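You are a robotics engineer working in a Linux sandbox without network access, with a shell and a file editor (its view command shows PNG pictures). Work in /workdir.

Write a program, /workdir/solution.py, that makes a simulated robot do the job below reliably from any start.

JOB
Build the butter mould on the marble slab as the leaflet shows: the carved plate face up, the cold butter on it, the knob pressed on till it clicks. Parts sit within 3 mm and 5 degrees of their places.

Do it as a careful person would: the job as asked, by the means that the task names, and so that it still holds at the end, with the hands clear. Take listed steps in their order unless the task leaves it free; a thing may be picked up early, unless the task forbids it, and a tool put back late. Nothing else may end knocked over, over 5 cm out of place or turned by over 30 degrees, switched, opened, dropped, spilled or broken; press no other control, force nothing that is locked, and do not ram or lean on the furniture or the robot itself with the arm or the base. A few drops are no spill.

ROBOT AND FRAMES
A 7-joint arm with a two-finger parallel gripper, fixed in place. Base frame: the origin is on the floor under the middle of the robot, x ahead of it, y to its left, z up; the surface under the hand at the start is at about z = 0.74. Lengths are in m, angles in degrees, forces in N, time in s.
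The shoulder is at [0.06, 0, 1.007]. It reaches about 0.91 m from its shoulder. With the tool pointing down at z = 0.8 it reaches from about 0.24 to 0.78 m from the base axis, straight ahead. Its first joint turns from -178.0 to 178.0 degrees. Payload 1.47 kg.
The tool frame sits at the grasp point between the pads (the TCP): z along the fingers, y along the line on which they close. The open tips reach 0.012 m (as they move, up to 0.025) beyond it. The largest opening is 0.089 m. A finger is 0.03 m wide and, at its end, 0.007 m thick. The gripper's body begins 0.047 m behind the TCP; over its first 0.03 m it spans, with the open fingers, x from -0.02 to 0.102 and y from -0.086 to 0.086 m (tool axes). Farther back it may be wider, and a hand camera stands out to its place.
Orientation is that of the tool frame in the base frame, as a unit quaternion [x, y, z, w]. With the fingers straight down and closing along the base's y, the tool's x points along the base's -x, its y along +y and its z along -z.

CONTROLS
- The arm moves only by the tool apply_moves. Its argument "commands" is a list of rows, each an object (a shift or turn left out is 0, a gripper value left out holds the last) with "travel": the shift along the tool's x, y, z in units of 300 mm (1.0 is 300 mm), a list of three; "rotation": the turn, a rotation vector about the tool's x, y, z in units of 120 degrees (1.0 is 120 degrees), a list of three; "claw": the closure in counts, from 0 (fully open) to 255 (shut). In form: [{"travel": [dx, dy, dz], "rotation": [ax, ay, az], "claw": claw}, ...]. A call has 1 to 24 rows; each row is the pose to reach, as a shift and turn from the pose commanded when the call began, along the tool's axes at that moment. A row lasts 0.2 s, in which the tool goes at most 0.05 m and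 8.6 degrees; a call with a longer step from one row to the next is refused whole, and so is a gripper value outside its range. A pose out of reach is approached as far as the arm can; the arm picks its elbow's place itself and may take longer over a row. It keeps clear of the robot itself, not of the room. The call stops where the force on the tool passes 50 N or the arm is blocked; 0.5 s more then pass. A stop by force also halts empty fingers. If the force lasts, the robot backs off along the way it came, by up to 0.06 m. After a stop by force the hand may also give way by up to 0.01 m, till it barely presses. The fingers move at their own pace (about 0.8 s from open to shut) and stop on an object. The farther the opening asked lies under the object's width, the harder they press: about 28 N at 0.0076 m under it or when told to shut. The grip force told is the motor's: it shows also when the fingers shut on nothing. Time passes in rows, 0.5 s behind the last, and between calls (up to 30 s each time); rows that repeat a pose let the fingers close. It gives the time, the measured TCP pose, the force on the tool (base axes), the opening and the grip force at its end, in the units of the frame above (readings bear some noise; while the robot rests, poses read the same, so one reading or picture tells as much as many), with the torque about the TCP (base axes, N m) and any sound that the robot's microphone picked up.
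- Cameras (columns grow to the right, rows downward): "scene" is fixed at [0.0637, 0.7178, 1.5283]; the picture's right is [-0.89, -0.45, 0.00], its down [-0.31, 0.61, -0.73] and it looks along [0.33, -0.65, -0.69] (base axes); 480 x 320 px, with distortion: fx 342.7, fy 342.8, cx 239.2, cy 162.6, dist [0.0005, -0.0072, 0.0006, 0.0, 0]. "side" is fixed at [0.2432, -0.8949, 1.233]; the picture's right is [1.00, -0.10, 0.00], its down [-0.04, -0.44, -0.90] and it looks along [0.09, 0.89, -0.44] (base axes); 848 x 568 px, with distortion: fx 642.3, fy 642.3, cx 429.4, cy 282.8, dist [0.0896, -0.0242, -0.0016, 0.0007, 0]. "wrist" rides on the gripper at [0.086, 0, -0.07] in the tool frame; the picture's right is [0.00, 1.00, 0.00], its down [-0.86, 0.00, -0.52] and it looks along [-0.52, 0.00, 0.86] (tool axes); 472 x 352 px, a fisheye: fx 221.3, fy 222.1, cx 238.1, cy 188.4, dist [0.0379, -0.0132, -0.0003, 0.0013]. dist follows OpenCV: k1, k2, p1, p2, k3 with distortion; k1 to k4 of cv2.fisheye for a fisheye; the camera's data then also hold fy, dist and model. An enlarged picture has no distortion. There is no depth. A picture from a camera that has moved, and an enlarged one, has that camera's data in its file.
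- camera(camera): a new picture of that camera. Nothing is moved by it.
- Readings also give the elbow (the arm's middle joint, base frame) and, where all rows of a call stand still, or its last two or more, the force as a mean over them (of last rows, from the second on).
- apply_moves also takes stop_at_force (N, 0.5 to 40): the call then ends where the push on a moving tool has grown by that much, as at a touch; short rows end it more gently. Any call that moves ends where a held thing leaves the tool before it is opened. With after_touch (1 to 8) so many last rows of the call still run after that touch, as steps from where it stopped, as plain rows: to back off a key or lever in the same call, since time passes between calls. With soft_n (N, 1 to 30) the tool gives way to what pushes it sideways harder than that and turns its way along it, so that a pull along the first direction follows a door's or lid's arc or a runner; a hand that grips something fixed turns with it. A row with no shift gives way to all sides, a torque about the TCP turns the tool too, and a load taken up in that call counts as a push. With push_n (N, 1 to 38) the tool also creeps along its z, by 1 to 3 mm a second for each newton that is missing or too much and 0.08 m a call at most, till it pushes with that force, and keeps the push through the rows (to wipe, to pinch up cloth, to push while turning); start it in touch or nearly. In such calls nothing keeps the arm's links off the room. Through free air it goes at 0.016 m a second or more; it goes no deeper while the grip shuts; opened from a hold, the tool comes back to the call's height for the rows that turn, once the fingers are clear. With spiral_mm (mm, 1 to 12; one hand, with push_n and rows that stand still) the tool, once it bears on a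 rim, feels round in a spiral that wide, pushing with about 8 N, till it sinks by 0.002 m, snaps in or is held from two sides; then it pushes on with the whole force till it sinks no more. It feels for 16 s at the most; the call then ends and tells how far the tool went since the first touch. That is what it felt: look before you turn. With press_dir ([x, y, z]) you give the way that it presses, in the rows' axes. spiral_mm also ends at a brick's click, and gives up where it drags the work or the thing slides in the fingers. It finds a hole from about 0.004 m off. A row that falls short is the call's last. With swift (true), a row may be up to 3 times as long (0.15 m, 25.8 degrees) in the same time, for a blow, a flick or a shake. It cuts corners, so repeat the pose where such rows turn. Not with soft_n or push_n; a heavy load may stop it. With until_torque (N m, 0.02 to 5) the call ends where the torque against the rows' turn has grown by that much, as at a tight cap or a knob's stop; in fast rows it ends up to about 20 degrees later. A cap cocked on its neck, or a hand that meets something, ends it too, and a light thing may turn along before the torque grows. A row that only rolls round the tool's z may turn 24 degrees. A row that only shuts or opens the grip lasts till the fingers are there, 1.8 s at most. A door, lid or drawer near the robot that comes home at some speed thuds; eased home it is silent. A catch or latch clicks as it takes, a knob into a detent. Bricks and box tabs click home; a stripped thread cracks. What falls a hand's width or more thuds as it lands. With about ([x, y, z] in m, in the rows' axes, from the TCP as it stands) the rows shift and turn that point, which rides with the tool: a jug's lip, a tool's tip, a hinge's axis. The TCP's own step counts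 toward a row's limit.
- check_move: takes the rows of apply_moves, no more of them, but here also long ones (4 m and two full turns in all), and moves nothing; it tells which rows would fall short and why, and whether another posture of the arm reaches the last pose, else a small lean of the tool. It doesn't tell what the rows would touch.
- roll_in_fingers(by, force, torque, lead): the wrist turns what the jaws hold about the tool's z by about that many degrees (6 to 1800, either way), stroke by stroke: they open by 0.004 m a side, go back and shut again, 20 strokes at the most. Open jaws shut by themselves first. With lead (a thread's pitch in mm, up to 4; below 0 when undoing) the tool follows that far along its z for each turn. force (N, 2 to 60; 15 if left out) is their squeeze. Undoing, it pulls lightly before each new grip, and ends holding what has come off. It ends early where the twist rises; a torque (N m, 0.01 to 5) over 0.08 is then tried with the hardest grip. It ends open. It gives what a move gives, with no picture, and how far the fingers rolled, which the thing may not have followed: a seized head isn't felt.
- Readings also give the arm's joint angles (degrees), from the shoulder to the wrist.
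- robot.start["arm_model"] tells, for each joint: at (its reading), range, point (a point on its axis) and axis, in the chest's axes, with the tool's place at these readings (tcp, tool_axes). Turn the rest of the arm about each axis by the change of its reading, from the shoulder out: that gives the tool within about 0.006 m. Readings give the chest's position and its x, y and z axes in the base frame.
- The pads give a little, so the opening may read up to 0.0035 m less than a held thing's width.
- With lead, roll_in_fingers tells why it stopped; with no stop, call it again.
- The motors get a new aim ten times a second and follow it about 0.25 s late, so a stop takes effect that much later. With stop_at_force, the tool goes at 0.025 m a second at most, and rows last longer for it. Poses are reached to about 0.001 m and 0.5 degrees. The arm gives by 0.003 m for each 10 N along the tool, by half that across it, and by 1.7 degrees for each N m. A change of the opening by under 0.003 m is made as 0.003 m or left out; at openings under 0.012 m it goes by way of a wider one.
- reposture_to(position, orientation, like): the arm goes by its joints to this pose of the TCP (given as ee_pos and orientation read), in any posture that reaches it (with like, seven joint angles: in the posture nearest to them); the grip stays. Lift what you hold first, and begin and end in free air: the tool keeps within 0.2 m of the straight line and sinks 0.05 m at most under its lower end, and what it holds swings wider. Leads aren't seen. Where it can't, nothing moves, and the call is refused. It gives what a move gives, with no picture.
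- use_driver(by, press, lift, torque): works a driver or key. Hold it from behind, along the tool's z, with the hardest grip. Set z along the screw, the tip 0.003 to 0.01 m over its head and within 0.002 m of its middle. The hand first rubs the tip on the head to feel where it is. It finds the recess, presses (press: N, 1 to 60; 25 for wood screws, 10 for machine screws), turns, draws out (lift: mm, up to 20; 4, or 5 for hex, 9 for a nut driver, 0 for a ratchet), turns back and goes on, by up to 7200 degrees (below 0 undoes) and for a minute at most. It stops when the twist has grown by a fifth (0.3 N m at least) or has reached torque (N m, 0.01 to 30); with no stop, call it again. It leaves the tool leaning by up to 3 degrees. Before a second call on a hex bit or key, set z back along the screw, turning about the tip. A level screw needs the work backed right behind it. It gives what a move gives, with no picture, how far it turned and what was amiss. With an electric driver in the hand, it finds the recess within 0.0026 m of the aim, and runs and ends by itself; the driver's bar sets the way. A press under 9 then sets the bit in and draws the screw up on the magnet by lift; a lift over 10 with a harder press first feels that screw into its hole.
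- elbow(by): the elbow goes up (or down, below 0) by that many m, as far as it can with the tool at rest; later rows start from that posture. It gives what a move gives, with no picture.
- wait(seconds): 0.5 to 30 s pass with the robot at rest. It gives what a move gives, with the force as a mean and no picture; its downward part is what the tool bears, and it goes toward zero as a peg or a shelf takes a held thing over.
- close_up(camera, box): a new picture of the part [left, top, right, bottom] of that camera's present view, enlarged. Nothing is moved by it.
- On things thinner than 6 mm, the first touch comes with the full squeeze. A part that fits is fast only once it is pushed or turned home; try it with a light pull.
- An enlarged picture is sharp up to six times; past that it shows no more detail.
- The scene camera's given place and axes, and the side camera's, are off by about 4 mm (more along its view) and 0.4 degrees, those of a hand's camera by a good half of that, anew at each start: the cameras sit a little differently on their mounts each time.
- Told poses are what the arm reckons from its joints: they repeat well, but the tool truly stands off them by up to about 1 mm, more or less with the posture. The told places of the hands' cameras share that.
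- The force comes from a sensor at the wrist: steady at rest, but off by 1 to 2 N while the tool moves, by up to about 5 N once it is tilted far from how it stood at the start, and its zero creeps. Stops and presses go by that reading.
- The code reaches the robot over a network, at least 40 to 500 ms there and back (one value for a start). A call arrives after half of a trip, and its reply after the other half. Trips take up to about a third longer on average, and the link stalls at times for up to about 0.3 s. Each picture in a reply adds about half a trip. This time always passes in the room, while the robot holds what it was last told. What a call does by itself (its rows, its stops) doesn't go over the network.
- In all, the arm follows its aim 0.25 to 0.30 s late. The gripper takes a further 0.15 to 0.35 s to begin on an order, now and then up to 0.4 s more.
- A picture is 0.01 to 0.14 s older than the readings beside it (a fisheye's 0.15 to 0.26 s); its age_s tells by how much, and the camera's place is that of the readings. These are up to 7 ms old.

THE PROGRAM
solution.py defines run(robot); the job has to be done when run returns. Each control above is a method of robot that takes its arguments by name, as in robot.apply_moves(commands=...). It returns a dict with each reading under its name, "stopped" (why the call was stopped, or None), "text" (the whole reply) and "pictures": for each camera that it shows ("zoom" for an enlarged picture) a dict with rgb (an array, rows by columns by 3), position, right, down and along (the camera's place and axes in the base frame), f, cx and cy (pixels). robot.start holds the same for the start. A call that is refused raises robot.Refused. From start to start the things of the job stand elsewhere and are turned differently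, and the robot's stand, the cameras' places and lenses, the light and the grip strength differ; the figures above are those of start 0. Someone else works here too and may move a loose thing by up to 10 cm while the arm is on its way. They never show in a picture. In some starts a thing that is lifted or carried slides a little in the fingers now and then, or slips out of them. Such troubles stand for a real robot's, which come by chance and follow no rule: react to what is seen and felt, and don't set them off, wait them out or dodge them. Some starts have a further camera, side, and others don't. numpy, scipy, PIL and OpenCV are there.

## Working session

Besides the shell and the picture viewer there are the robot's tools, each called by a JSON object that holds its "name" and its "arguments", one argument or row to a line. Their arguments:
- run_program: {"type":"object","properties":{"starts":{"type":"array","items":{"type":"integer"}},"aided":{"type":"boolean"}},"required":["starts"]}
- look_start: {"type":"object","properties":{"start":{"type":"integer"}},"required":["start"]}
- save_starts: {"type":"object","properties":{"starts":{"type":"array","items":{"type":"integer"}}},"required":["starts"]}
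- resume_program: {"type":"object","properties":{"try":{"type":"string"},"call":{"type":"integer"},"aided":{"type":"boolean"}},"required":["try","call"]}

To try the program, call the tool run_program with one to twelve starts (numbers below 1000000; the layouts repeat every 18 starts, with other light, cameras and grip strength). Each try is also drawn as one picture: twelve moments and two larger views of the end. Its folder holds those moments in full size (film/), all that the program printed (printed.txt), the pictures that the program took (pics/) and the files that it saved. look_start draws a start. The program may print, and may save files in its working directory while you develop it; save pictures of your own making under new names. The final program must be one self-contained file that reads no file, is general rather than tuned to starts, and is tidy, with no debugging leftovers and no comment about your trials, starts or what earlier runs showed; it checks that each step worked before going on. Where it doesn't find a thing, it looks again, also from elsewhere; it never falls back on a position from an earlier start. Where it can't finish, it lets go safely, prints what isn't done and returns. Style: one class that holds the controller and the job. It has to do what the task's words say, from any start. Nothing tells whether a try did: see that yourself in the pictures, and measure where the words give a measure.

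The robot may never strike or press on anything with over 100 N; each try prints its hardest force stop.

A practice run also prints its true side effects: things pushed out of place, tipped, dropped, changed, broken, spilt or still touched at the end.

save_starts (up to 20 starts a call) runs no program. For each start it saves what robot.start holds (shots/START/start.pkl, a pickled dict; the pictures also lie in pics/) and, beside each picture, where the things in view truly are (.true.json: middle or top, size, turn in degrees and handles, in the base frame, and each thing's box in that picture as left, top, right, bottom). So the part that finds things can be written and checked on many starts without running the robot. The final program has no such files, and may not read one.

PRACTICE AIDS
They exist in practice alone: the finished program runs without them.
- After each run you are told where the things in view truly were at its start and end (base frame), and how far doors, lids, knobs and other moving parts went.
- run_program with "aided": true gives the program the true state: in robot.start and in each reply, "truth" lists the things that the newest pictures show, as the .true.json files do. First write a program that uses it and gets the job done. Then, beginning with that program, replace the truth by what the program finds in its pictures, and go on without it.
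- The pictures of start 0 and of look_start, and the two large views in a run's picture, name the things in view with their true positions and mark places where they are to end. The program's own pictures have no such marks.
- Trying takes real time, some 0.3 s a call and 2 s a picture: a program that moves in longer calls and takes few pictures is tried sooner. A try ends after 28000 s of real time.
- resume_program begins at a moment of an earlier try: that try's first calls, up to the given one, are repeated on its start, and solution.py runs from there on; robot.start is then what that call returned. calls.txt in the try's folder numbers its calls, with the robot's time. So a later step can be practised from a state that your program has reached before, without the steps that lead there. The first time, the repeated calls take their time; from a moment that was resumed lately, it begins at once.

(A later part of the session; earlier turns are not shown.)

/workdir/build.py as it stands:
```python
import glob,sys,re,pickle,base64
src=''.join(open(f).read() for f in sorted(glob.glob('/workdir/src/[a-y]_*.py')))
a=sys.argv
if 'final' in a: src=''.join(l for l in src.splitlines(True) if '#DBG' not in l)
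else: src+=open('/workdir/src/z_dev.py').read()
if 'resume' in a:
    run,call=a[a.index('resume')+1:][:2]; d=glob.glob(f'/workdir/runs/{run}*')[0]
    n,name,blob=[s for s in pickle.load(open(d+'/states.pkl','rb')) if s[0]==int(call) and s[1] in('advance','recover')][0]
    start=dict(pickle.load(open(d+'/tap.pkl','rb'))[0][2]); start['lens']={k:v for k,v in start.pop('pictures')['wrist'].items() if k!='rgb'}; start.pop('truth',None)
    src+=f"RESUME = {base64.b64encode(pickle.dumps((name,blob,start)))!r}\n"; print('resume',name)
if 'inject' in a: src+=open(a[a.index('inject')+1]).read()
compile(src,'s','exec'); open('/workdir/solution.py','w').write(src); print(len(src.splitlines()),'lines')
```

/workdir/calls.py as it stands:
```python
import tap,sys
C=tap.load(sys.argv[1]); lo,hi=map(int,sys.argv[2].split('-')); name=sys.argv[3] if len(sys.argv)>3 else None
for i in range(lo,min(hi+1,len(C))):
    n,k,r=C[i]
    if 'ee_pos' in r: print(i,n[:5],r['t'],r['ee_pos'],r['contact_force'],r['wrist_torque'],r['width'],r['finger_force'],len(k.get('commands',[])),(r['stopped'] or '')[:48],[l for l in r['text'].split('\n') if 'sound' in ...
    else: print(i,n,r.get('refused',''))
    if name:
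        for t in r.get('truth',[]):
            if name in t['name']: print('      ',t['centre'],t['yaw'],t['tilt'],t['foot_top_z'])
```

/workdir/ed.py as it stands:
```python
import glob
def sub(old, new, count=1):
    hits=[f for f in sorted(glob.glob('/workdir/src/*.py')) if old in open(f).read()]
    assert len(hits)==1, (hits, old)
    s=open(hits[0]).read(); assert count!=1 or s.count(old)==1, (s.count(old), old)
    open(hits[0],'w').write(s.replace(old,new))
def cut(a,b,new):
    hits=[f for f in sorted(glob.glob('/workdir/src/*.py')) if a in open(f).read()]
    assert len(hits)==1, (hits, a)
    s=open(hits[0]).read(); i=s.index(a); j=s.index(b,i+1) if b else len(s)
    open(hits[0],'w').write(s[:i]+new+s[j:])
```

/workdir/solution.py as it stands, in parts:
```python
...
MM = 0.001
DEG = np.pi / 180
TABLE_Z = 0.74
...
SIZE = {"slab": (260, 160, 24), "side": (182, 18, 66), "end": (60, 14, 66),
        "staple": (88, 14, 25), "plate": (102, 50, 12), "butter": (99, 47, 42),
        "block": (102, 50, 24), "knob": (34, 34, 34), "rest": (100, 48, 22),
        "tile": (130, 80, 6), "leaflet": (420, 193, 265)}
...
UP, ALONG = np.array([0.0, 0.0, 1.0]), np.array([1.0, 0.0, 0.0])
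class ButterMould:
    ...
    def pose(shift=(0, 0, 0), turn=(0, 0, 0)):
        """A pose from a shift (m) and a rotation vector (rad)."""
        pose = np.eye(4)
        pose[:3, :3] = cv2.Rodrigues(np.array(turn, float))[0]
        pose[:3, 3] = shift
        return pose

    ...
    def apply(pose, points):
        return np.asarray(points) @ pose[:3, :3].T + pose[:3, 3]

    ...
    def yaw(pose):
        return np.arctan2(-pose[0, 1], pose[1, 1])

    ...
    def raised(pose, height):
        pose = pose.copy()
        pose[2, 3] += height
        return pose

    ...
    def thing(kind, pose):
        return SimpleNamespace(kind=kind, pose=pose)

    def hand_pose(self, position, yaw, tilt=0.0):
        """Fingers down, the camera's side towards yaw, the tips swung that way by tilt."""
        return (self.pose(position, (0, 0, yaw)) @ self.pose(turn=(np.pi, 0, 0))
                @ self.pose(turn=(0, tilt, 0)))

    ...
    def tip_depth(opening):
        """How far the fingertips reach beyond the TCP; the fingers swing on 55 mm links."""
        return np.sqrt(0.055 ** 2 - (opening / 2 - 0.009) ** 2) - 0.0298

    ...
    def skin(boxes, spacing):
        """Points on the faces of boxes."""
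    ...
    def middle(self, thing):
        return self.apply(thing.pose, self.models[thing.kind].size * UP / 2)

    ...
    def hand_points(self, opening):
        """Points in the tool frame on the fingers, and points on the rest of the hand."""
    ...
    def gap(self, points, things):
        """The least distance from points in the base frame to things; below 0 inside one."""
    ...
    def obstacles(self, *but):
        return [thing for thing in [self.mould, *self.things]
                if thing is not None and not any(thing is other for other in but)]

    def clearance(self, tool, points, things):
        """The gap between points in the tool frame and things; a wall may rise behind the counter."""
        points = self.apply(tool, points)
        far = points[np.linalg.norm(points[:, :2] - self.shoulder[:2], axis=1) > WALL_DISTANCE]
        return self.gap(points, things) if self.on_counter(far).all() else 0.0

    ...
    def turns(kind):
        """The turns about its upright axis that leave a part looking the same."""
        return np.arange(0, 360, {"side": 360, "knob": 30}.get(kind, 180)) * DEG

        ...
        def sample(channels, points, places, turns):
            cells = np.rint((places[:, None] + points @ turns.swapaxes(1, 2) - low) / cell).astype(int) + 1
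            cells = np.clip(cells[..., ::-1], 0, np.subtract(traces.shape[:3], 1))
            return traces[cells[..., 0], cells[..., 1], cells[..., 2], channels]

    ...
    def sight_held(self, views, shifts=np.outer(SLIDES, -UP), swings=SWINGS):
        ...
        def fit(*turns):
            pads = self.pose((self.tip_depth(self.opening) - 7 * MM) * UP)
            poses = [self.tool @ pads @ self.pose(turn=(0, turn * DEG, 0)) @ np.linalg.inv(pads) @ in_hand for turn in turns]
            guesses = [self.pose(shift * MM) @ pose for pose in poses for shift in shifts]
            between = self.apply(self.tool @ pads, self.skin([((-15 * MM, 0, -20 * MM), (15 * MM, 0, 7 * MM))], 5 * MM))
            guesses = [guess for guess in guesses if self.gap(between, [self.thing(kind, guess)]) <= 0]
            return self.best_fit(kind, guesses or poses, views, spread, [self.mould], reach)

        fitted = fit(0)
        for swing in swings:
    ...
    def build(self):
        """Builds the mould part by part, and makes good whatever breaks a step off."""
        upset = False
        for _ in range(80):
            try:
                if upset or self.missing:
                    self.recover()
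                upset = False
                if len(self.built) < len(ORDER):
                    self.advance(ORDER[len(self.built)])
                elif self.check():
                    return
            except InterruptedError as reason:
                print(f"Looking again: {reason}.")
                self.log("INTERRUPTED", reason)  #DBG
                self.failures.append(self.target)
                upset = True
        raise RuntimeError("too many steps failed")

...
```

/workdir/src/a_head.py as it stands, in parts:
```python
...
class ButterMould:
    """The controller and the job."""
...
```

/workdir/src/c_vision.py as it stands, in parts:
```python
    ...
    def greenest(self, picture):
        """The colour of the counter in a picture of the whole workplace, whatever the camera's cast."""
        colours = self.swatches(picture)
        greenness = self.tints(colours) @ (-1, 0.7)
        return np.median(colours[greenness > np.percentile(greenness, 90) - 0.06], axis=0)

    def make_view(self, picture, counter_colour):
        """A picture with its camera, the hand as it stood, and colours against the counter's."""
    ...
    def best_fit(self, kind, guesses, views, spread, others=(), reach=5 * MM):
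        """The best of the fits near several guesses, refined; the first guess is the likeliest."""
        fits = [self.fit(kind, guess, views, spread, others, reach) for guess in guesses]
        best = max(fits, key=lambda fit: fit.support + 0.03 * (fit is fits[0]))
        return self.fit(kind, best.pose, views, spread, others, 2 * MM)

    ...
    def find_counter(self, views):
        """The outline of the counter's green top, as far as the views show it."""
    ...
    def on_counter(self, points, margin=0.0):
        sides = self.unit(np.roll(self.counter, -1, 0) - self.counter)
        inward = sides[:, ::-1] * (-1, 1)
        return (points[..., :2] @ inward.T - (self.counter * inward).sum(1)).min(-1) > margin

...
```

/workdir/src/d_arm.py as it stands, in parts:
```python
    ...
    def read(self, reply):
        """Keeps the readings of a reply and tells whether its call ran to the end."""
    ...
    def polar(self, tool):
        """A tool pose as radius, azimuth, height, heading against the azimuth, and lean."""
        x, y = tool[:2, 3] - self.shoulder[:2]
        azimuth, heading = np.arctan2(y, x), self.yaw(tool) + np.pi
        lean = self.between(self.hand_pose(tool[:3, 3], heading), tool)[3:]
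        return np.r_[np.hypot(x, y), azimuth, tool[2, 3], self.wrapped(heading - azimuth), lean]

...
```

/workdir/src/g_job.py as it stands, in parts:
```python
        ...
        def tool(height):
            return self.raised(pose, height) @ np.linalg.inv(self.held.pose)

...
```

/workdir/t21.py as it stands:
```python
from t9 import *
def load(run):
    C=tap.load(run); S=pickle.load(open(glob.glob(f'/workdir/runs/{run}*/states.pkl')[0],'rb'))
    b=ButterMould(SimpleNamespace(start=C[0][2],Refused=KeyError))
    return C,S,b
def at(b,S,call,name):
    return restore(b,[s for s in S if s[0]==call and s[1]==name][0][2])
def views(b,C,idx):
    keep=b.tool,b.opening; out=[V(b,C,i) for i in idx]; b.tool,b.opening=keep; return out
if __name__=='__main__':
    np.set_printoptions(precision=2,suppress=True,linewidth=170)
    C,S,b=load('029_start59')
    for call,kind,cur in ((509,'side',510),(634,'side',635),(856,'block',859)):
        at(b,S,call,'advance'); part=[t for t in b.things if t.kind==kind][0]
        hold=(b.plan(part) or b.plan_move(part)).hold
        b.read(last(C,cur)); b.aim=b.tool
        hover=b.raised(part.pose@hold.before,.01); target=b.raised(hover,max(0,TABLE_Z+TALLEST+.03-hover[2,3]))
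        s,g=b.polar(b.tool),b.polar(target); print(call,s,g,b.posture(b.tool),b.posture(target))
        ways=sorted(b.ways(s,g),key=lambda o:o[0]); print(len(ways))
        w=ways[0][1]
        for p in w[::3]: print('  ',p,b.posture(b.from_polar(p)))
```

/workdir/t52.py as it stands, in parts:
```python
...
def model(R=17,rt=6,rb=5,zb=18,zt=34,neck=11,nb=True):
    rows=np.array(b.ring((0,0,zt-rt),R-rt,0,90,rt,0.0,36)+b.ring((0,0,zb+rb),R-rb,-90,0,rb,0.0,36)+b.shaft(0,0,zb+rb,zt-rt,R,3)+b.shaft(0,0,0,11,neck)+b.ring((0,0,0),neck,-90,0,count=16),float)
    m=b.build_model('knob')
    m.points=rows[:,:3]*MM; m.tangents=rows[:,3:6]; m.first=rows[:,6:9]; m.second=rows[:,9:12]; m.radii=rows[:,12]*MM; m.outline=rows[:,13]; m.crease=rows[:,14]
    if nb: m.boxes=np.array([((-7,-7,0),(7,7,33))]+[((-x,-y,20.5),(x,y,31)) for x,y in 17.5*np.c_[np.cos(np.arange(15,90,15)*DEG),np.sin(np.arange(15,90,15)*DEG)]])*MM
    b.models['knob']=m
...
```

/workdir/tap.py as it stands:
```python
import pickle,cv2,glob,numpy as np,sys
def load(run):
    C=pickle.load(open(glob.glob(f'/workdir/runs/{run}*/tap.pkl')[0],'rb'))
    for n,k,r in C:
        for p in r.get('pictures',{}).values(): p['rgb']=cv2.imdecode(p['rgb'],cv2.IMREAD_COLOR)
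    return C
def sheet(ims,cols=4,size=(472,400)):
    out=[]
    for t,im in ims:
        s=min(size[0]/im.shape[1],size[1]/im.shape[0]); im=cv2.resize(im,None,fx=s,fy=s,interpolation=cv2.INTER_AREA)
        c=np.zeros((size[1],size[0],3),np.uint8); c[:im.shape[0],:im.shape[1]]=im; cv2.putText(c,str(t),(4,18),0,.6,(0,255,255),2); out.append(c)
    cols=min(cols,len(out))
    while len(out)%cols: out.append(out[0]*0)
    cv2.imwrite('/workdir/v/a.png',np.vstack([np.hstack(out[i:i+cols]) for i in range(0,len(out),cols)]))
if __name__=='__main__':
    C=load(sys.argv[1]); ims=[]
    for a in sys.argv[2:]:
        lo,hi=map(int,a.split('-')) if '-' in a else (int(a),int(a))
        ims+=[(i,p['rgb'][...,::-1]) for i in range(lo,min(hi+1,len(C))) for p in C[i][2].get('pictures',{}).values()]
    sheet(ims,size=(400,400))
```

```bash
cd /workdir && cat > t63.py <<'EOF'
import pickle,glob,sys,numpy as np,re
for run in sys.argv[1:]:
    d=glob.glob(f'runs/{run}*')[0]; C=pickle.load(open(d+'/tap.pkl','rb')); L=open(d+'/log.txt').read()
    ev=[(int(a),b) for a,b in re.findall(r'(\d+) BUILT (\w+)',L)]
    n0=[a for a,b in ev if b=='butter'][0]; prev=None
    print(run,ev,re.findall(r'inspect butter.*',L))
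    for i,c in enumerate(C[n0-5:],n0-5):
        T=c[2].get('truth',[]); s=[t for t in T if 'slab' in t['name']]; t=[t for t in T if 'cold' in t['name']]
        if s and t:
            cur=(tuple(((np.array(t[0]['centre'])-s[0]['centre'])*1000).round()),t[0]['yaw'],t[0]['size'])
            if cur!=prev: print('   ',i,[float(x) for x in cur[0]],cur[1:])
            prev=cur
EOF
python3 t63.py 030_start64 032_start77 039_start119 040_start122 040_start123
```

```text
030_start64 [(60, 'plate'), (82, 'butter'), (106, 'side'), (131, 'side'), (154, 'end'), (178, 'end'), (205, 'staple'), (231, 'staple'), (256, 'block')] ['inspect butter 0.924 [0.23 -0.45 -0.04 0.01 0.01 0.05]']
    77 [0.0, 0.0, 39.0] (97.0, [0.099, 0.047, 0.042])
    78 [0.0, 1.0, 36.0] (97.0, [0.099, 0.047, 0.042])
    79 [1.0, 0.0, 36.0] (97.0, [0.099, 0.047, 0.042])
    252 [1.0, 1.0, 36.0] (97.0, [0.099, 0.047, 0.042])
    278 [1.0, 0.0, 36.0] (97.0, [0.099, 0.047, 0.042])
    281 [2.0, 0.0, 36.0] (96.0, [0.099, 0.047, 0.042])
    284 [2.0, 0.0, 35.0] (96.0, [0.099, 0.047, 0.042])
    287 [3.0, 0.0, 34.0] (96.0, [0.099, 0.047, 0.042])
032_start77 [(63, 'plate'), (86, 'butter'), (110, 'side'), (135, 'side'), (159, 'end'), (183, 'end'), (336, 'staple'), (485, 'staple'), (512, 'block'), (547, 'knob')] ['inspect butter 0.939 [0.86 -0.92 0.04 0.00 -0.01 -0.22]']
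    81 [1.0, 1.0, 37.0] (69.0, [0.099, 0.047, 0.042])
    82 [1.0, 1.0, 36.0] (69.0, [0.099, 0.047, 0.042])
    543 [2.0, 1.0, 36.0] (69.0, [0.099, 0.047, 0.042])
039_start119 [(60, 'plate'), (124, 'butter'), (147, 'side'), (171, 'side'), (195, 'end'), (218, 'end'), (311, 'staple'), (411, 'staple'), (435, 'block'), (467, 'knob')] ['inspect butter 0.929 [0.66 -0.66 -0.09 0.02 0.01 -0.17]']
    119 [0.0, 1.0, 39.0] (85.0, [0.099, 0.047, 0.042])
    120 [0.0, 1.0, 36.0] (85.0, [0.099, 0.047, 0.042])
    232 [1.0, 1.0, 36.0] (85.0, [0.099, 0.047, 0.042])
    463 [2.0, 1.0, 36.0] (85.0, [0.099, 0.047, 0.042])
040_start122 [(57, 'plate'), (82, 'butter'), (111, 'side'), (135, 'side'), (158, 'end'), (182, 'end'), (246, 'staple'), (349, 'staple'), (374, 'block'), (408, 'knob')] ['inspect butter 0.907 [1.06 0.45 -0.13 0.01 0.02 0.45]']
    77 [-1.0, 2.0, 39.0] (-90.0, [0.099, 0.047, 0.042])
    78 [0.0, 2.0, 36.0] (-90.0, [0.099, 0.047, 0.042])
    404 [1.0, 2.0, 36.0] (-90.0, [0.099, 0.047, 0.042])
040_start123 [(58, 'plate'), (104, 'butter'), (128, 'side'), (152, 'side'), (175, 'end'), (199, 'end'), (223, 'staple'), (246, 'staple'), (271, 'block'), (306, 'knob')] ['inspect butter 0.912 [-0.60 -1.68 -0.03 -0.01 0.01 -0.05]', 'inspect butter 0.913 [-0.57 -0.81 -0.03 -0.00 0.01 0.28]']
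    99 [0.0, -1.0, 39.0] (-104.0, [0.099, 0.047, 0.042])
    100 [0.0, -1.0, 36.0] (-104.0, [0.099, 0.047, 0.042])
    292 [1.0, -1.0, 36.0] (-104.0, [0.099, 0.047, 0.042])
    302 [2.0, 0.0, 36.0] (-104.0, [0.099, 0.047, 0.042])
```

```bash
cd /workdir && cat > t64.py <<'EOF'
import pickle,glob,sys,numpy as np,re
np.set_printoptions(precision=2,suppress=True,linewidth=200)
R=[]
for pre in sys.argv[1:]:
  for d in sorted(glob.glob(f'runs/{pre}*')):
    L=open(d+'/log.txt').read(); P=[int(x) for x in re.findall(r'(\d+) pressed',L)]
    if not P: continue
    C=pickle.load(open(d+'/tap.pkl','rb'))
    def pos(i,name):
        for c in C[i::-1]:
            t=[t for t in c[2].get('truth',[]) if name in t['name']]
            if t: return np.array(t[0]['centre'][:2])*1000
    s=pos(P[0],'slab'); u=s-(60,0); r=np.linalg.norm(u); u/=r; M=np.array([u,(-u[1],u[0])])
    nb=int(re.findall(r'(\d+) BUILT block',L)[-1])
    row=[int(d.split('start')[1]),r,len(P)]
    for name in('block','cold'):
        row+=[*(M@(pos(nb,name)-s)),*(M@(pos(P[0]-1,name)-s)),*(M@(pos(len(C)-1,name)-s))]
    a,b=C[P[0]-1][2],C[P[0]][2]
    row+=[*(M@(np.array(b['ee_pos'][:2])-a['ee_pos'][:2])*1000),*(M@a['contact_force'][:2]),*(M@b['contact_force'][:2])]
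    R.append(row)
R=np.array(R); print(len(R)); print('start r n | block built, before, end | butter built, before, end | tool shift | f before, after')
print(R.mean(0)); print(R.std(0))
print('block shift',(R[:,7:9]-R[:,5:7]).mean(0),(R[:,7:9]-R[:,5:7]).std(0),'butter shift',(R[:,13:15]-R[:,11:13]).mean(0),(R[:,13:15]-R[:,11:13]).std(0))
for lo,hi in((0,400),(400,470),(470,600)):
    Q=R[(R[:,1]>lo)&(R[:,1]<=hi)]; print(lo,hi,len(Q),(Q[:,7:9]-Q[:,5:7]).mean(0),(Q[:,13:15]-Q[:,11:13]).mean(0),Q[:,2].mean())
EOF
python3 t64.py 032 033 035 039 040; python3 calls.py 040_start123 296-306
```

```text
56
start r n | block built, before, end | butter built, before, end | tool shift | f before, after
[101.5  427.77   1.     0.33  -0.11   0.62  -0.05   0.38   0.12   0.08   0.07   0.15   0.1    0.62   0.1   -0.24  -0.05  -0.11  -0.06  -0.02  -0.08]
[17.86 54.09  0.    0.67  0.51  0.63  0.6   0.94  0.63  0.56  0.79  0.58  0.76  0.72  0.74  0.47  0.41  0.42  0.41  0.4   0.43]
block shift [-0.24  0.17] [0.75 0.48] butter shift [ 0.47 -0.01] [0.5  0.34]
0 400 19 [-0.66 -0.  ] [ 0.58 -0.06] 1.0
400 470 22 [-0.02  0.42] [0.35 0.11] 1.0
470 600 15 [-0.03  0.03] [ 0.51 -0.1 ] 1.0
296 close_up 
297 apply 438.6 [0.5245, 0.043, 0.9225] [-0.3, 0.3, -0.3] [-0.04, -0.05, 0.0] 0.0 22.7 2  []
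298 apply 441.7 [0.5252, 0.0424, 0.9183] [-0.3, 0.0, 0.2] [0.0, -0.06, 0.0] 0.0 22.5 12  []
299 elbow 442.6 [0.5253, 0.0424, 0.9183] [0.1, 0.2, 0.2] [-0.03, 0.0, 0.0] 0.0 22.7 0  []
300 apply 444.0 [0.5247, 0.0428, 0.907] [-0.1, -0.2, 0.0] [0.03, -0.03, 0.0] 0.0 22.7 4  []
301 apply 446.2 [0.5247, 0.0429, 0.9014] [-0.2, 0.2, 0.3] [-0.03, -0.04, 0.0] 0.0 22.6 10 stopped in row 9: the force on the tool changed  []
302 apply 447.4 [0.5245, 0.043, 0.9032] [-0.2, 0.0, -0.1] [0.02, -0.04, -0.01] 0.0 23.3 3  ['heard: snap']
303 apply 449.0 [0.5245, 0.0429, 0.9335] [-0.3, 0.0, -0.2] [0.01, -0.05, 0.0] 0.0 22.5 5  []
304 apply 450.8 [0.5246, 0.0429, 0.9335] [-0.1, 0.1, -0.3] [0.0, -0.02, -0.01] 0.0496 0.1 2  []
305 camera 
306 close_up 
```

```bash
cd /workdir && cat > t65.py <<'EOF'
from t21 import *
np.set_printoptions(precision=2,suppress=True,linewidth=190)
def centre(b):
    grid = b.grid(b.shoulder - 0.6, b.shoulder + 0.6, 0.02, 0.0).reshape(-1, 3)
    near = grid[b.on_counter(grid) & (np.linalg.norm((grid - b.shoulder)[:, :2], axis=1) < 0.6)]
    x, y, _ = near.mean(0) - b.shoulder
    return np.degrees(np.arctan2(y,x))
for d in sorted(glob.glob('shots/*/start.pkl')):
    start=pickle.load(open(d,'rb')); b=ButterMould(SimpleNamespace(start=start,Refused=KeyError)); out=[]
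    for names in (('scene','wrist','side'),('scene','wrist')):
        b.counter=b.find_counter([b.make_view(p,b.greenest(p)) for k,p in start['pictures'].items() if k in names]); out+=[cv2.contourArea(b.counter),centre(b)]
    print(d.split('/')[1],np.array(out),b.shoulder,b.tool[:3,3],b.polar(b.tool)[3:])
EOF
OMP_NUM_THREADS=1 python3 t65.py; grep -h -A4 "PLAN butter" runs/040*/log.txt | head -0; grep -h -E " grip 4[0-9]\.[0-9]" runs/040*/log.txt | awk '$3<48' | head -20
```

```text
0 [1.06 0.   1.02 0.  ] [ 0.06 -0.    1.01] [0.37 0.12 1.08] [ 2.77  0.    0.   -0.  ]
1 [ 1.02 43.9   0.89 47.09] [0.06 0.   1.01] [0.04 0.52 1.05] [ 1.54  0.   -0.   -0.  ]
10 [ 1.09  1.34  0.98 -2.09] [0.06 0.   1.01] [ 0.39 -0.24  1.07] [-2.51  0.    0.    0.  ]
1000 [ 1.1   1.4   0.99 -2.39] [0.06 0.   1.01] [ 0.32 -0.35  1.08] [-2.21  0.   -0.   -0.  ]
1001 [ 1.1   1.2   1.   -2.84] [ 0.06 -0.    1.01] [ 0.38 -0.34  1.06] [-2.32  0.   -0.   -0.  ]
1002 [ 1.05  1.77  0.94 -0.45] [0.06 0.   1.01] [ 0.46 -0.05  1.02] [-3.  0.  0.  0.]
1003 [1.04 0.65 0.96 1.9 ] [0.06 0.   1.01] [0.45 0.12 1.  ] [ 2.84  0.   -0.   -0.  ]
1004 [ 1.02 -1.15  0.92 -5.  ] [0.06 0.   1.01] [ 0.28 -0.28  1.05] [-2.24  0.   -0.   -0.  ]
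1005 [ 1.05 -2.39  0.93  5.8 ] [0.06 0.   1.01] [0.28 0.28 1.03] [2.24 0.   0.   0.  ]
1006 [ 0.99 -3.54  0.91  1.71] [0.06 0.   1.01] [0.48 0.03 1.01] [ 3.08  0.   -0.   -0.  ]
1007 [1.05 1.3  0.98 1.12] [0.06 0.   1.01] [0.47 0.22 1.05] [2.65 0.   0.   0.  ]
1008 [ 1.06  0.    0.96 -2.76] [ 0.06 -0.    1.01] [0.45 0.05 1.07] [ 3.01  0.   -0.   -0.  ]
1009 [ 1.05 46.03  0.91 45.8 ] [0.06 0.   1.01] [0.28 0.35 1.09] [ 2.13  0.   -0.   -0.  ]
1010 [ 1.09 -1.7   1.07 -0.23] [0.06 0.   1.01] [ 0.38 -0.09  1.08] [-2.87 -0.   -0.    0.  ]
1011 [ 1.07  0.3   0.95 -4.55] [0.06 0.   1.01] [ 0.4  -0.21  1.09] [-2.59  0.   -0.   -0.  ]
1012 [1.06 0.   1.04 1.47] [ 0.06 -0.    1.01] [ 0.42 -0.2   1.03] [-2.62  0.    0.    0.  ]
1013 [ 1.02  0.    0.91 -5.81] [0.06 0.   1.01] [ 0.29 -0.29  0.98] [-2.25  0.   -0.   -0.  ]
1014 [ 1.08 -1.25  0.99  0.31] [ 0.06 -0.    1.01] [0.38 0.11 1.09] [ 2.8  -0.01  0.   -0.  ]
1015 [1.04 0.27 0.91 0.38] [0.06 0.   1.01] [ 0.45 -0.28  1.01] [-2.52 -0.   -0.    0.  ]
1016 [1.04 0.   1.   0.41] [0.06 0.   1.01] [0.37 0.13 1.08] [ 2.76 -0.   -0.    0.  ]
1017 [ 1.06  0.88  0.93 -1.09] [0.06 0.   1.01] [ 0.39 -0.26  1.05] [-2.48 -0.    0.   -0.  ]
1018 [1.06 0.   1.01 0.  ] [ 0.06 -0.    1.01] [0.47 0.2  1.06] [ 2.68  0.   -0.   -0.  ]
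1019 [ 1.13  0.4   1.01 -0.47] [ 0.06 -0.    1.01] [ 0.44 -0.02  1.06] [-3.09  0.   -0.   -0.  ]
11 [ 1.05  0.    1.01 -0.62] [0.06 0.   1.01] [0.44 0.09 1.06] [ 2.91  0.   -0.   -0.  ]
12 [ 0.98 -0.86  0.91  4.39] [0.06 0.   1.01] [0.46 0.1  1.  ] [2.9 0.  0.  0. ]
13 [1.09 0.25 1.05 1.53] [0.06 0.   1.01] [0.46 0.03 1.07] [ 3.08  0.   -0.   -0.  ]
14 [ 1.01 -1.59  0.97 -1.39] [0.06 0.   1.01] [0.46 0.06 1.03] [ 2.98  0.   -0.   -0.  ]
15 [1.04 1.55 1.01 0.96] [ 0.06 -0.    1.01] [0.36 0.15 1.05] [ 2.69  0.   -0.   -0.  ]
16 [ 1.07  0.    0.97 -2.03] [ 0.06 -0.    1.01] [ 0.38 -0.27  1.08] [-2.43  0.   -0.   -0.  ]
17 [ 1.05  0.    1.02 -0.38] [0.06 0.   1.01] [0.44 0.13 1.  ] [ 2.81  0.   -0.   -0.  ]
2 [ 1.02 -1.07  0.97 -1.07] [0.06 0.   1.01] [0.46 0.05 1.01] [ 3.02  0.   -0.   -0.  ]
3 [0.99 0.67 0.98 1.7 ] [0.06 0.   1.01] [0.36 0.28 1.08] [2.39 0.   0.   0.  ]
4 [ 0.98 -0.64  0.88 -2.41] [0.06 0.   1.01] [ 0.39 -0.36  1.01] [-2.32  0.   -0.   -0.  ]
5 [ 1.03  0.    0.94 -5.81] [ 0.06 -0.    1.01] [ 0.31 -0.41  1.  ] [-2.13 -0.   -0.    0.  ]
6 [ 1.06 -0.11  0.9   0.37] [ 0.06 -0.    1.01] [0.46 0.04 1.03] [ 3.04  0.   -0.   -0.  ]
7 [1.07 0.   1.05 1.42] [ 0.06 -0.    1.01] [0.38 0.09 1.08] [ 2.86  0.   -0.   -0.  ]
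8 [1.07 0.   1.   0.44] [0.06 0.   1.01] [ 0.46 -0.04  0.99] [-3.05  0.    0.    0.  ]
9 [ 1.07 -1.14  0.99  1.9 ] [0.06 0.   1.01] [0.42 0.24 1.08] [ 2.56  0.   -0.   -0.  ]
  73 grip 44.8 5
  69 grip 44.9 4.9
  70 grip 44.3 6.9
  72 grip 44.8 5.1
  71 grip 44.5 6.6
 112 grip 44.8 5.3
  73 grip 44.8 4.9
  74 grip 44.8 4.6
  94 grip 44.5 6.8
  69 grip 44.8 5.9
 172 grip 44.7 5
```

```bash
cd /workdir && python3 - <<'EOF'
from ed import *
sub('''            except InterruptedError as reason:
                print(f"Looking again''','''            except (InterruptedError, self.robot.Refused) as reason:
                print(f"Looking again''')
EOF
python3 build.py final && awk 'length>120 {print FILENAME": "FNR": "length}' solution.py | wc -l; awk 'length>120 {print FNR": "$0}' solution.py; python3 -m pyflakes solution.py 2>&1 | head; python3 -m pycodestyle --max-line-length=120 solution.py 2>&1 | head -5; grep -n -B2 -A1 "# -----" solution.py | grep -v "^--" | head -70
```

```text
1884 lines
11
573:             misses = [(((colours - each) / tolerance) ** 2).sum(-1) for each in (colour, (red - green, green - blue, green))]
705:             guesses += [guess @ self.pose((x, y, 0), 90 * DEG * UP) for x, y in itertools.product((-corner, corner), repeat=2)]
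1112:         fingers, body = (min(self.clearance(tool, points, things), self.apply(tool, points)[:, 2].min() - TABLE_Z + spare) / MM
1135:                 self.clearance(self.raised(tool, height), hand, self.obstacles()) > 2 * MM for height in (0, 0.02, 0.05))):
1335:                 layer += cv2.warpAffine(images[int(height > SIZE["slab"][2] * MM)], np.c_[2 * scale * np.eye(2), corner],
1363:             matrices = sample(slice(1, None), model.points[edges] - middle, places, turns).reshape(len(places), -1, 3, 3)
1392:                 poses.append(self.pose(places[index], Rotation.from_matrix(turns[index]).as_rotvec()) @ self.pose(-middle))
1420:             level = [self.pose(self.middle(thing), yaw * DEG * UP) @ self.pose(turn=(0, lean * DEG, 0)) for yaw, lean in attitudes]
1428:             towards = thing.pose[2, :2] if abs(thing.pose[2, 2]) < 0.95 else np.cross(UP, thing.pose[:3, 3]) @ thing.pose[:3, :2]
1592:             poses = [self.tool @ pads @ self.pose(turn=(0, turn * DEG, 0)) @ np.linalg.inv(pads) @ in_hand for turn in turns]
1753:         tools = [self.hand_pose(top[:3, 3] + self.tip_depth(0.0) * UP, self.yaw(top) + turn) for turn in self.turns("knob")]
python3.13: No module named pyflakes
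python3.13: No module named pycodestyle
110-        self.failures = []  # the targets of the steps that failed since a part was last built in
111-
112:    # ------------------------------------------------------------------ poses
113-
161-                @ self.pose(turn=(0, tilt, 0)))
162-
163:    # ------------------------------------------------------------------ models
164-    # An edge sample is a row: the point on the axis of the edge's rounding, the tangent, the
359-        return least
360-
361:    # ------------------------------------------------------------------ pictures
362-
434-        return seen
435-
436:    # ------------------------------------------------------------------ fitting
437-
561-        return self.fit(kind, best.pose, views, spread, others, 2 * MM)
562-
563:    # ------------------------------------------------------------------ finding things
564-
742-
743-
744:    # ------------------------------------------------------------------ the arm
745-
836-        return polar[0] > 0.17 and self.posture(self.from_polar(polar)) is not None
837-
838:    # ------------------------------------------------------------------ ways through the air
839-
946-            orientation=Rotation.from_matrix(target[:3, :3]).as_quat().tolist()))
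947-
948:    # ------------------------------------------------------------------ looking
949-
1044-            raise RuntimeError("the slab was not found")
1045-
1046:    # ------------------------------------------------------------------ planning
1047-
1289-        return None
1290-
1291:    # ------------------------------------------------------------------ finding lost things
1292-
1510-                return
1511-
1512:    # ------------------------------------------------------------------ taking and setting down
1513-
1653-        self.lose(part)
1654-
1655:    # ------------------------------------------------------------------ seating
1656-
1784-        return True
1785-
1786:    # ------------------------------------------------------------------ the job
1787-
```

```bash
cd /workdir && cat > e19.py <<'EOF'
from ed import *
sub('''            misses = [(((colours - each) / tolerance) ** 2).sum(-1) for each in (colour, (red - green, green - blue, green))]
            return np.exp(-0.5 * np.minimum(*misses))
''','''            misses = [(((colours - each) / tolerance) ** 2).sum(-1)
                      for each in (colour, (red - green, green - blue, green))]
            return np.exp(-0.5 * np.minimum(*misses))
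''')
sub('''            guesses += [guess @ self.pose((x, y, 0), 90 * DEG * UP) for x, y in itertools.product((-corner, corner), repeat=2)]
''','''            guesses += [guess @ self.pose((x, y, 0), 90 * DEG * UP)
                        for x, y in itertools.product((-corner, corner), repeat=2)]
''')
sub('''        fingers, body = (min(self.clearance(tool, points, things), self.apply(tool, points)[:, 2].min() - TABLE_Z + spare) / MM
                         for points, spare in zip(self.hand_points(opening), (0, -5 * MM)))
''','''        fingers, body = (min(self.clearance(tool, points, things), self.apply(tool, points)[:, 2].min() - floor) / MM
                         for points, floor in zip(self.hand_points(opening), (TABLE_Z, TABLE_Z + 5 * MM)))
''')
sub('''                self.clearance(self.raised(tool, height), hand, self.obstacles()) > 2 * MM for height in (0, 0.02, 0.05))):
''','''                self.clearance(self.raised(tool, height), hand, self.obstacles()) > 2 * MM
                for height in (0, 0.02, 0.05))):
''')
sub('''                layer += cv2.warpAffine(images[int(height > SIZE["slab"][2] * MM)], np.c_[2 * scale * np.eye(2), corner],
                                        size, flags=cv2.INTER_LINEAR | cv2.WARP_INVERSE_MAP) / len(views)
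''','''                image = images[int(height > SIZE["slab"][2] * MM)]
                layer += cv2.warpAffine(image, np.c_[2 * scale * np.eye(2), corner], size,
                                        flags=cv2.INTER_LINEAR | cv2.WARP_INVERSE_MAP) / len(views)
''')
sub('''            matrices = sample(slice(1, None), model.points[edges] - middle, places, turns).reshape(len(places), -1, 3, 3)
''','''            matrices = sample(slice(1, None), model.points[edges] - middle, places, turns)
            matrices = matrices.reshape(len(places), -1, 3, 3)
''')
sub('''                poses.append(self.pose(places[index], Rotation.from_matrix(turns[index]).as_rotvec()) @ self.pose(-middle))
''','''                turn = Rotation.from_matrix(turns[index]).as_rotvec()
                poses.append(self.pose(places[index], turn) @ self.pose(-middle))
''')
sub('''            level = [self.pose(self.middle(thing), yaw * DEG * UP) @ self.pose(turn=(0, lean * DEG, 0)) for yaw, lean in attitudes]
            guesses += [pose @ self.pose(-self.models[kind].size * UP / 2) for pose in level]
''','''            guesses += [self.pose(self.middle(thing), yaw * DEG * UP) @ self.pose(turn=(0, lean * DEG, 0))
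                        @ self.pose(-self.models[kind].size * UP / 2) for yaw, lean in attitudes]
''')
sub('''            towards = thing.pose[2, :2] if abs(thing.pose[2, 2]) < 0.95 else np.cross(UP, thing.pose[:3, 3]) @ thing.pose[:3, :2]
            return thing.pose @ self.pose(turn=np.arctan2(towards[1], towards[0]) * UP)
''','''            towards = UP if abs(thing.pose[2, 2]) < 0.95 else np.cross(UP, thing.pose[:3, 3])
            x, y = towards @ thing.pose[:3, :2]
            return thing.pose @ self.pose(turn=np.arctan2(y, x) * UP)
''')
sub('''            pads = self.pose((self.tip_depth(self.opening) - 7 * MM) * UP)
            poses = [self.tool @ pads @ self.pose(turn=(0, turn * DEG, 0)) @ np.linalg.inv(pads) @ in_hand for turn in turns]
            guesses = [self.pose(shift * MM) @ pose for pose in poses for shift in shifts]
            between = self.apply(self.tool @ pads, self.skin([((-15 * MM, 0, -20 * MM), (15 * MM, 0, 7 * MM))], 5 * MM))
            guesses = [guess for guess in guesses if self.gap(between, [self.thing(kind, guess)]) <= 0]
            return self.best_fit(kind, guesses or poses, views, spread, [self.mould], reach)

''','''            poses = [self.tool @ self.pose(pivot, (0, turn * DEG, 0)) @ self.pose(-pivot) @ in_hand for turn in turns]
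            guesses = [self.pose(shift * MM) @ pose for pose in poses for shift in shifts]
            guesses = [guess for guess in guesses if self.gap(pads, [self.thing(kind, guess)]) <= 0]
            return self.best_fit(kind, guesses or poses, views, spread, [self.mould], reach)

        pivot = (self.tip_depth(self.opening) - 7 * MM) * UP
        pads = self.apply(self.tool, pivot + self.skin([((-15, 0, -20), (15, 0, 7))], 5) * MM)
''')
sub('''        tools = [self.hand_pose(top[:3, 3] + self.tip_depth(0.0) * UP, self.yaw(top) + turn) for turn in self.turns("knob")]
''','''        place = top[:3, 3] + self.tip_depth(0.0) * UP
        tools = [self.hand_pose(place, self.yaw(top) + turn) for turn in self.turns("knob")]
''')
s=open('src/c_vision.py').read().rstrip('\n')+'\n'; open('src/c_vision.py','w').write(s)
EOF
python3 e19.py; python3 build.py final;  awk 'length>120 {print FNR": "$0}' solution.py; grep -n -B3 "the arm$" solution.py; python3 - <<'EOF'
import ast,re
src=open('/workdir/solution.py').read(); t=ast.parse(src)
names=[n.id for n in ast.walk(t) if isinstance(n,ast.Name)]; attrs=[n.attr for n in ast.walk(t) if isinstance(n,ast.Attribute)]
print('unused consts',[n for n in set(names) if n.isupper() and names.count(n)<2])
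cls=[n for n in t.body if isinstance(n,ast.ClassDef)][0]
print('unused methods',[f.name for f in cls.body if isinstance(f,ast.FunctionDef) and f.name not in attrs])
for f in cls.body:
    if isinstance(f,ast.FunctionDef):
        st={n.id for n in ast.walk(f) if isinstance(n,ast.Name) and isinstance(n.ctx,ast.Store)}|{a.arg for a in f.args.args}
        ld={n.id for n in ast.walk(f) if isinstance(n,ast.Name) and isinstance(n.ctx,ast.Load)}
        if st-ld-{'_'}: print(f.name,st-ld-{'_'})
EOF
python3 build.py
```

```text
1891 lines
742-                fits.append(self.fit_upright(kind, thing.pose, views, apart, 0.6 * reach))
743-        return choose(MIN_RATING)
744-
745:    # ------------------------------------------------------------------ the arm
unused consts []
unused methods ['__init__']
edge {'self'}
ring {'self'}
shaft {'self'}
spread {'self'}
traces {'layer'}
1981 lines
```

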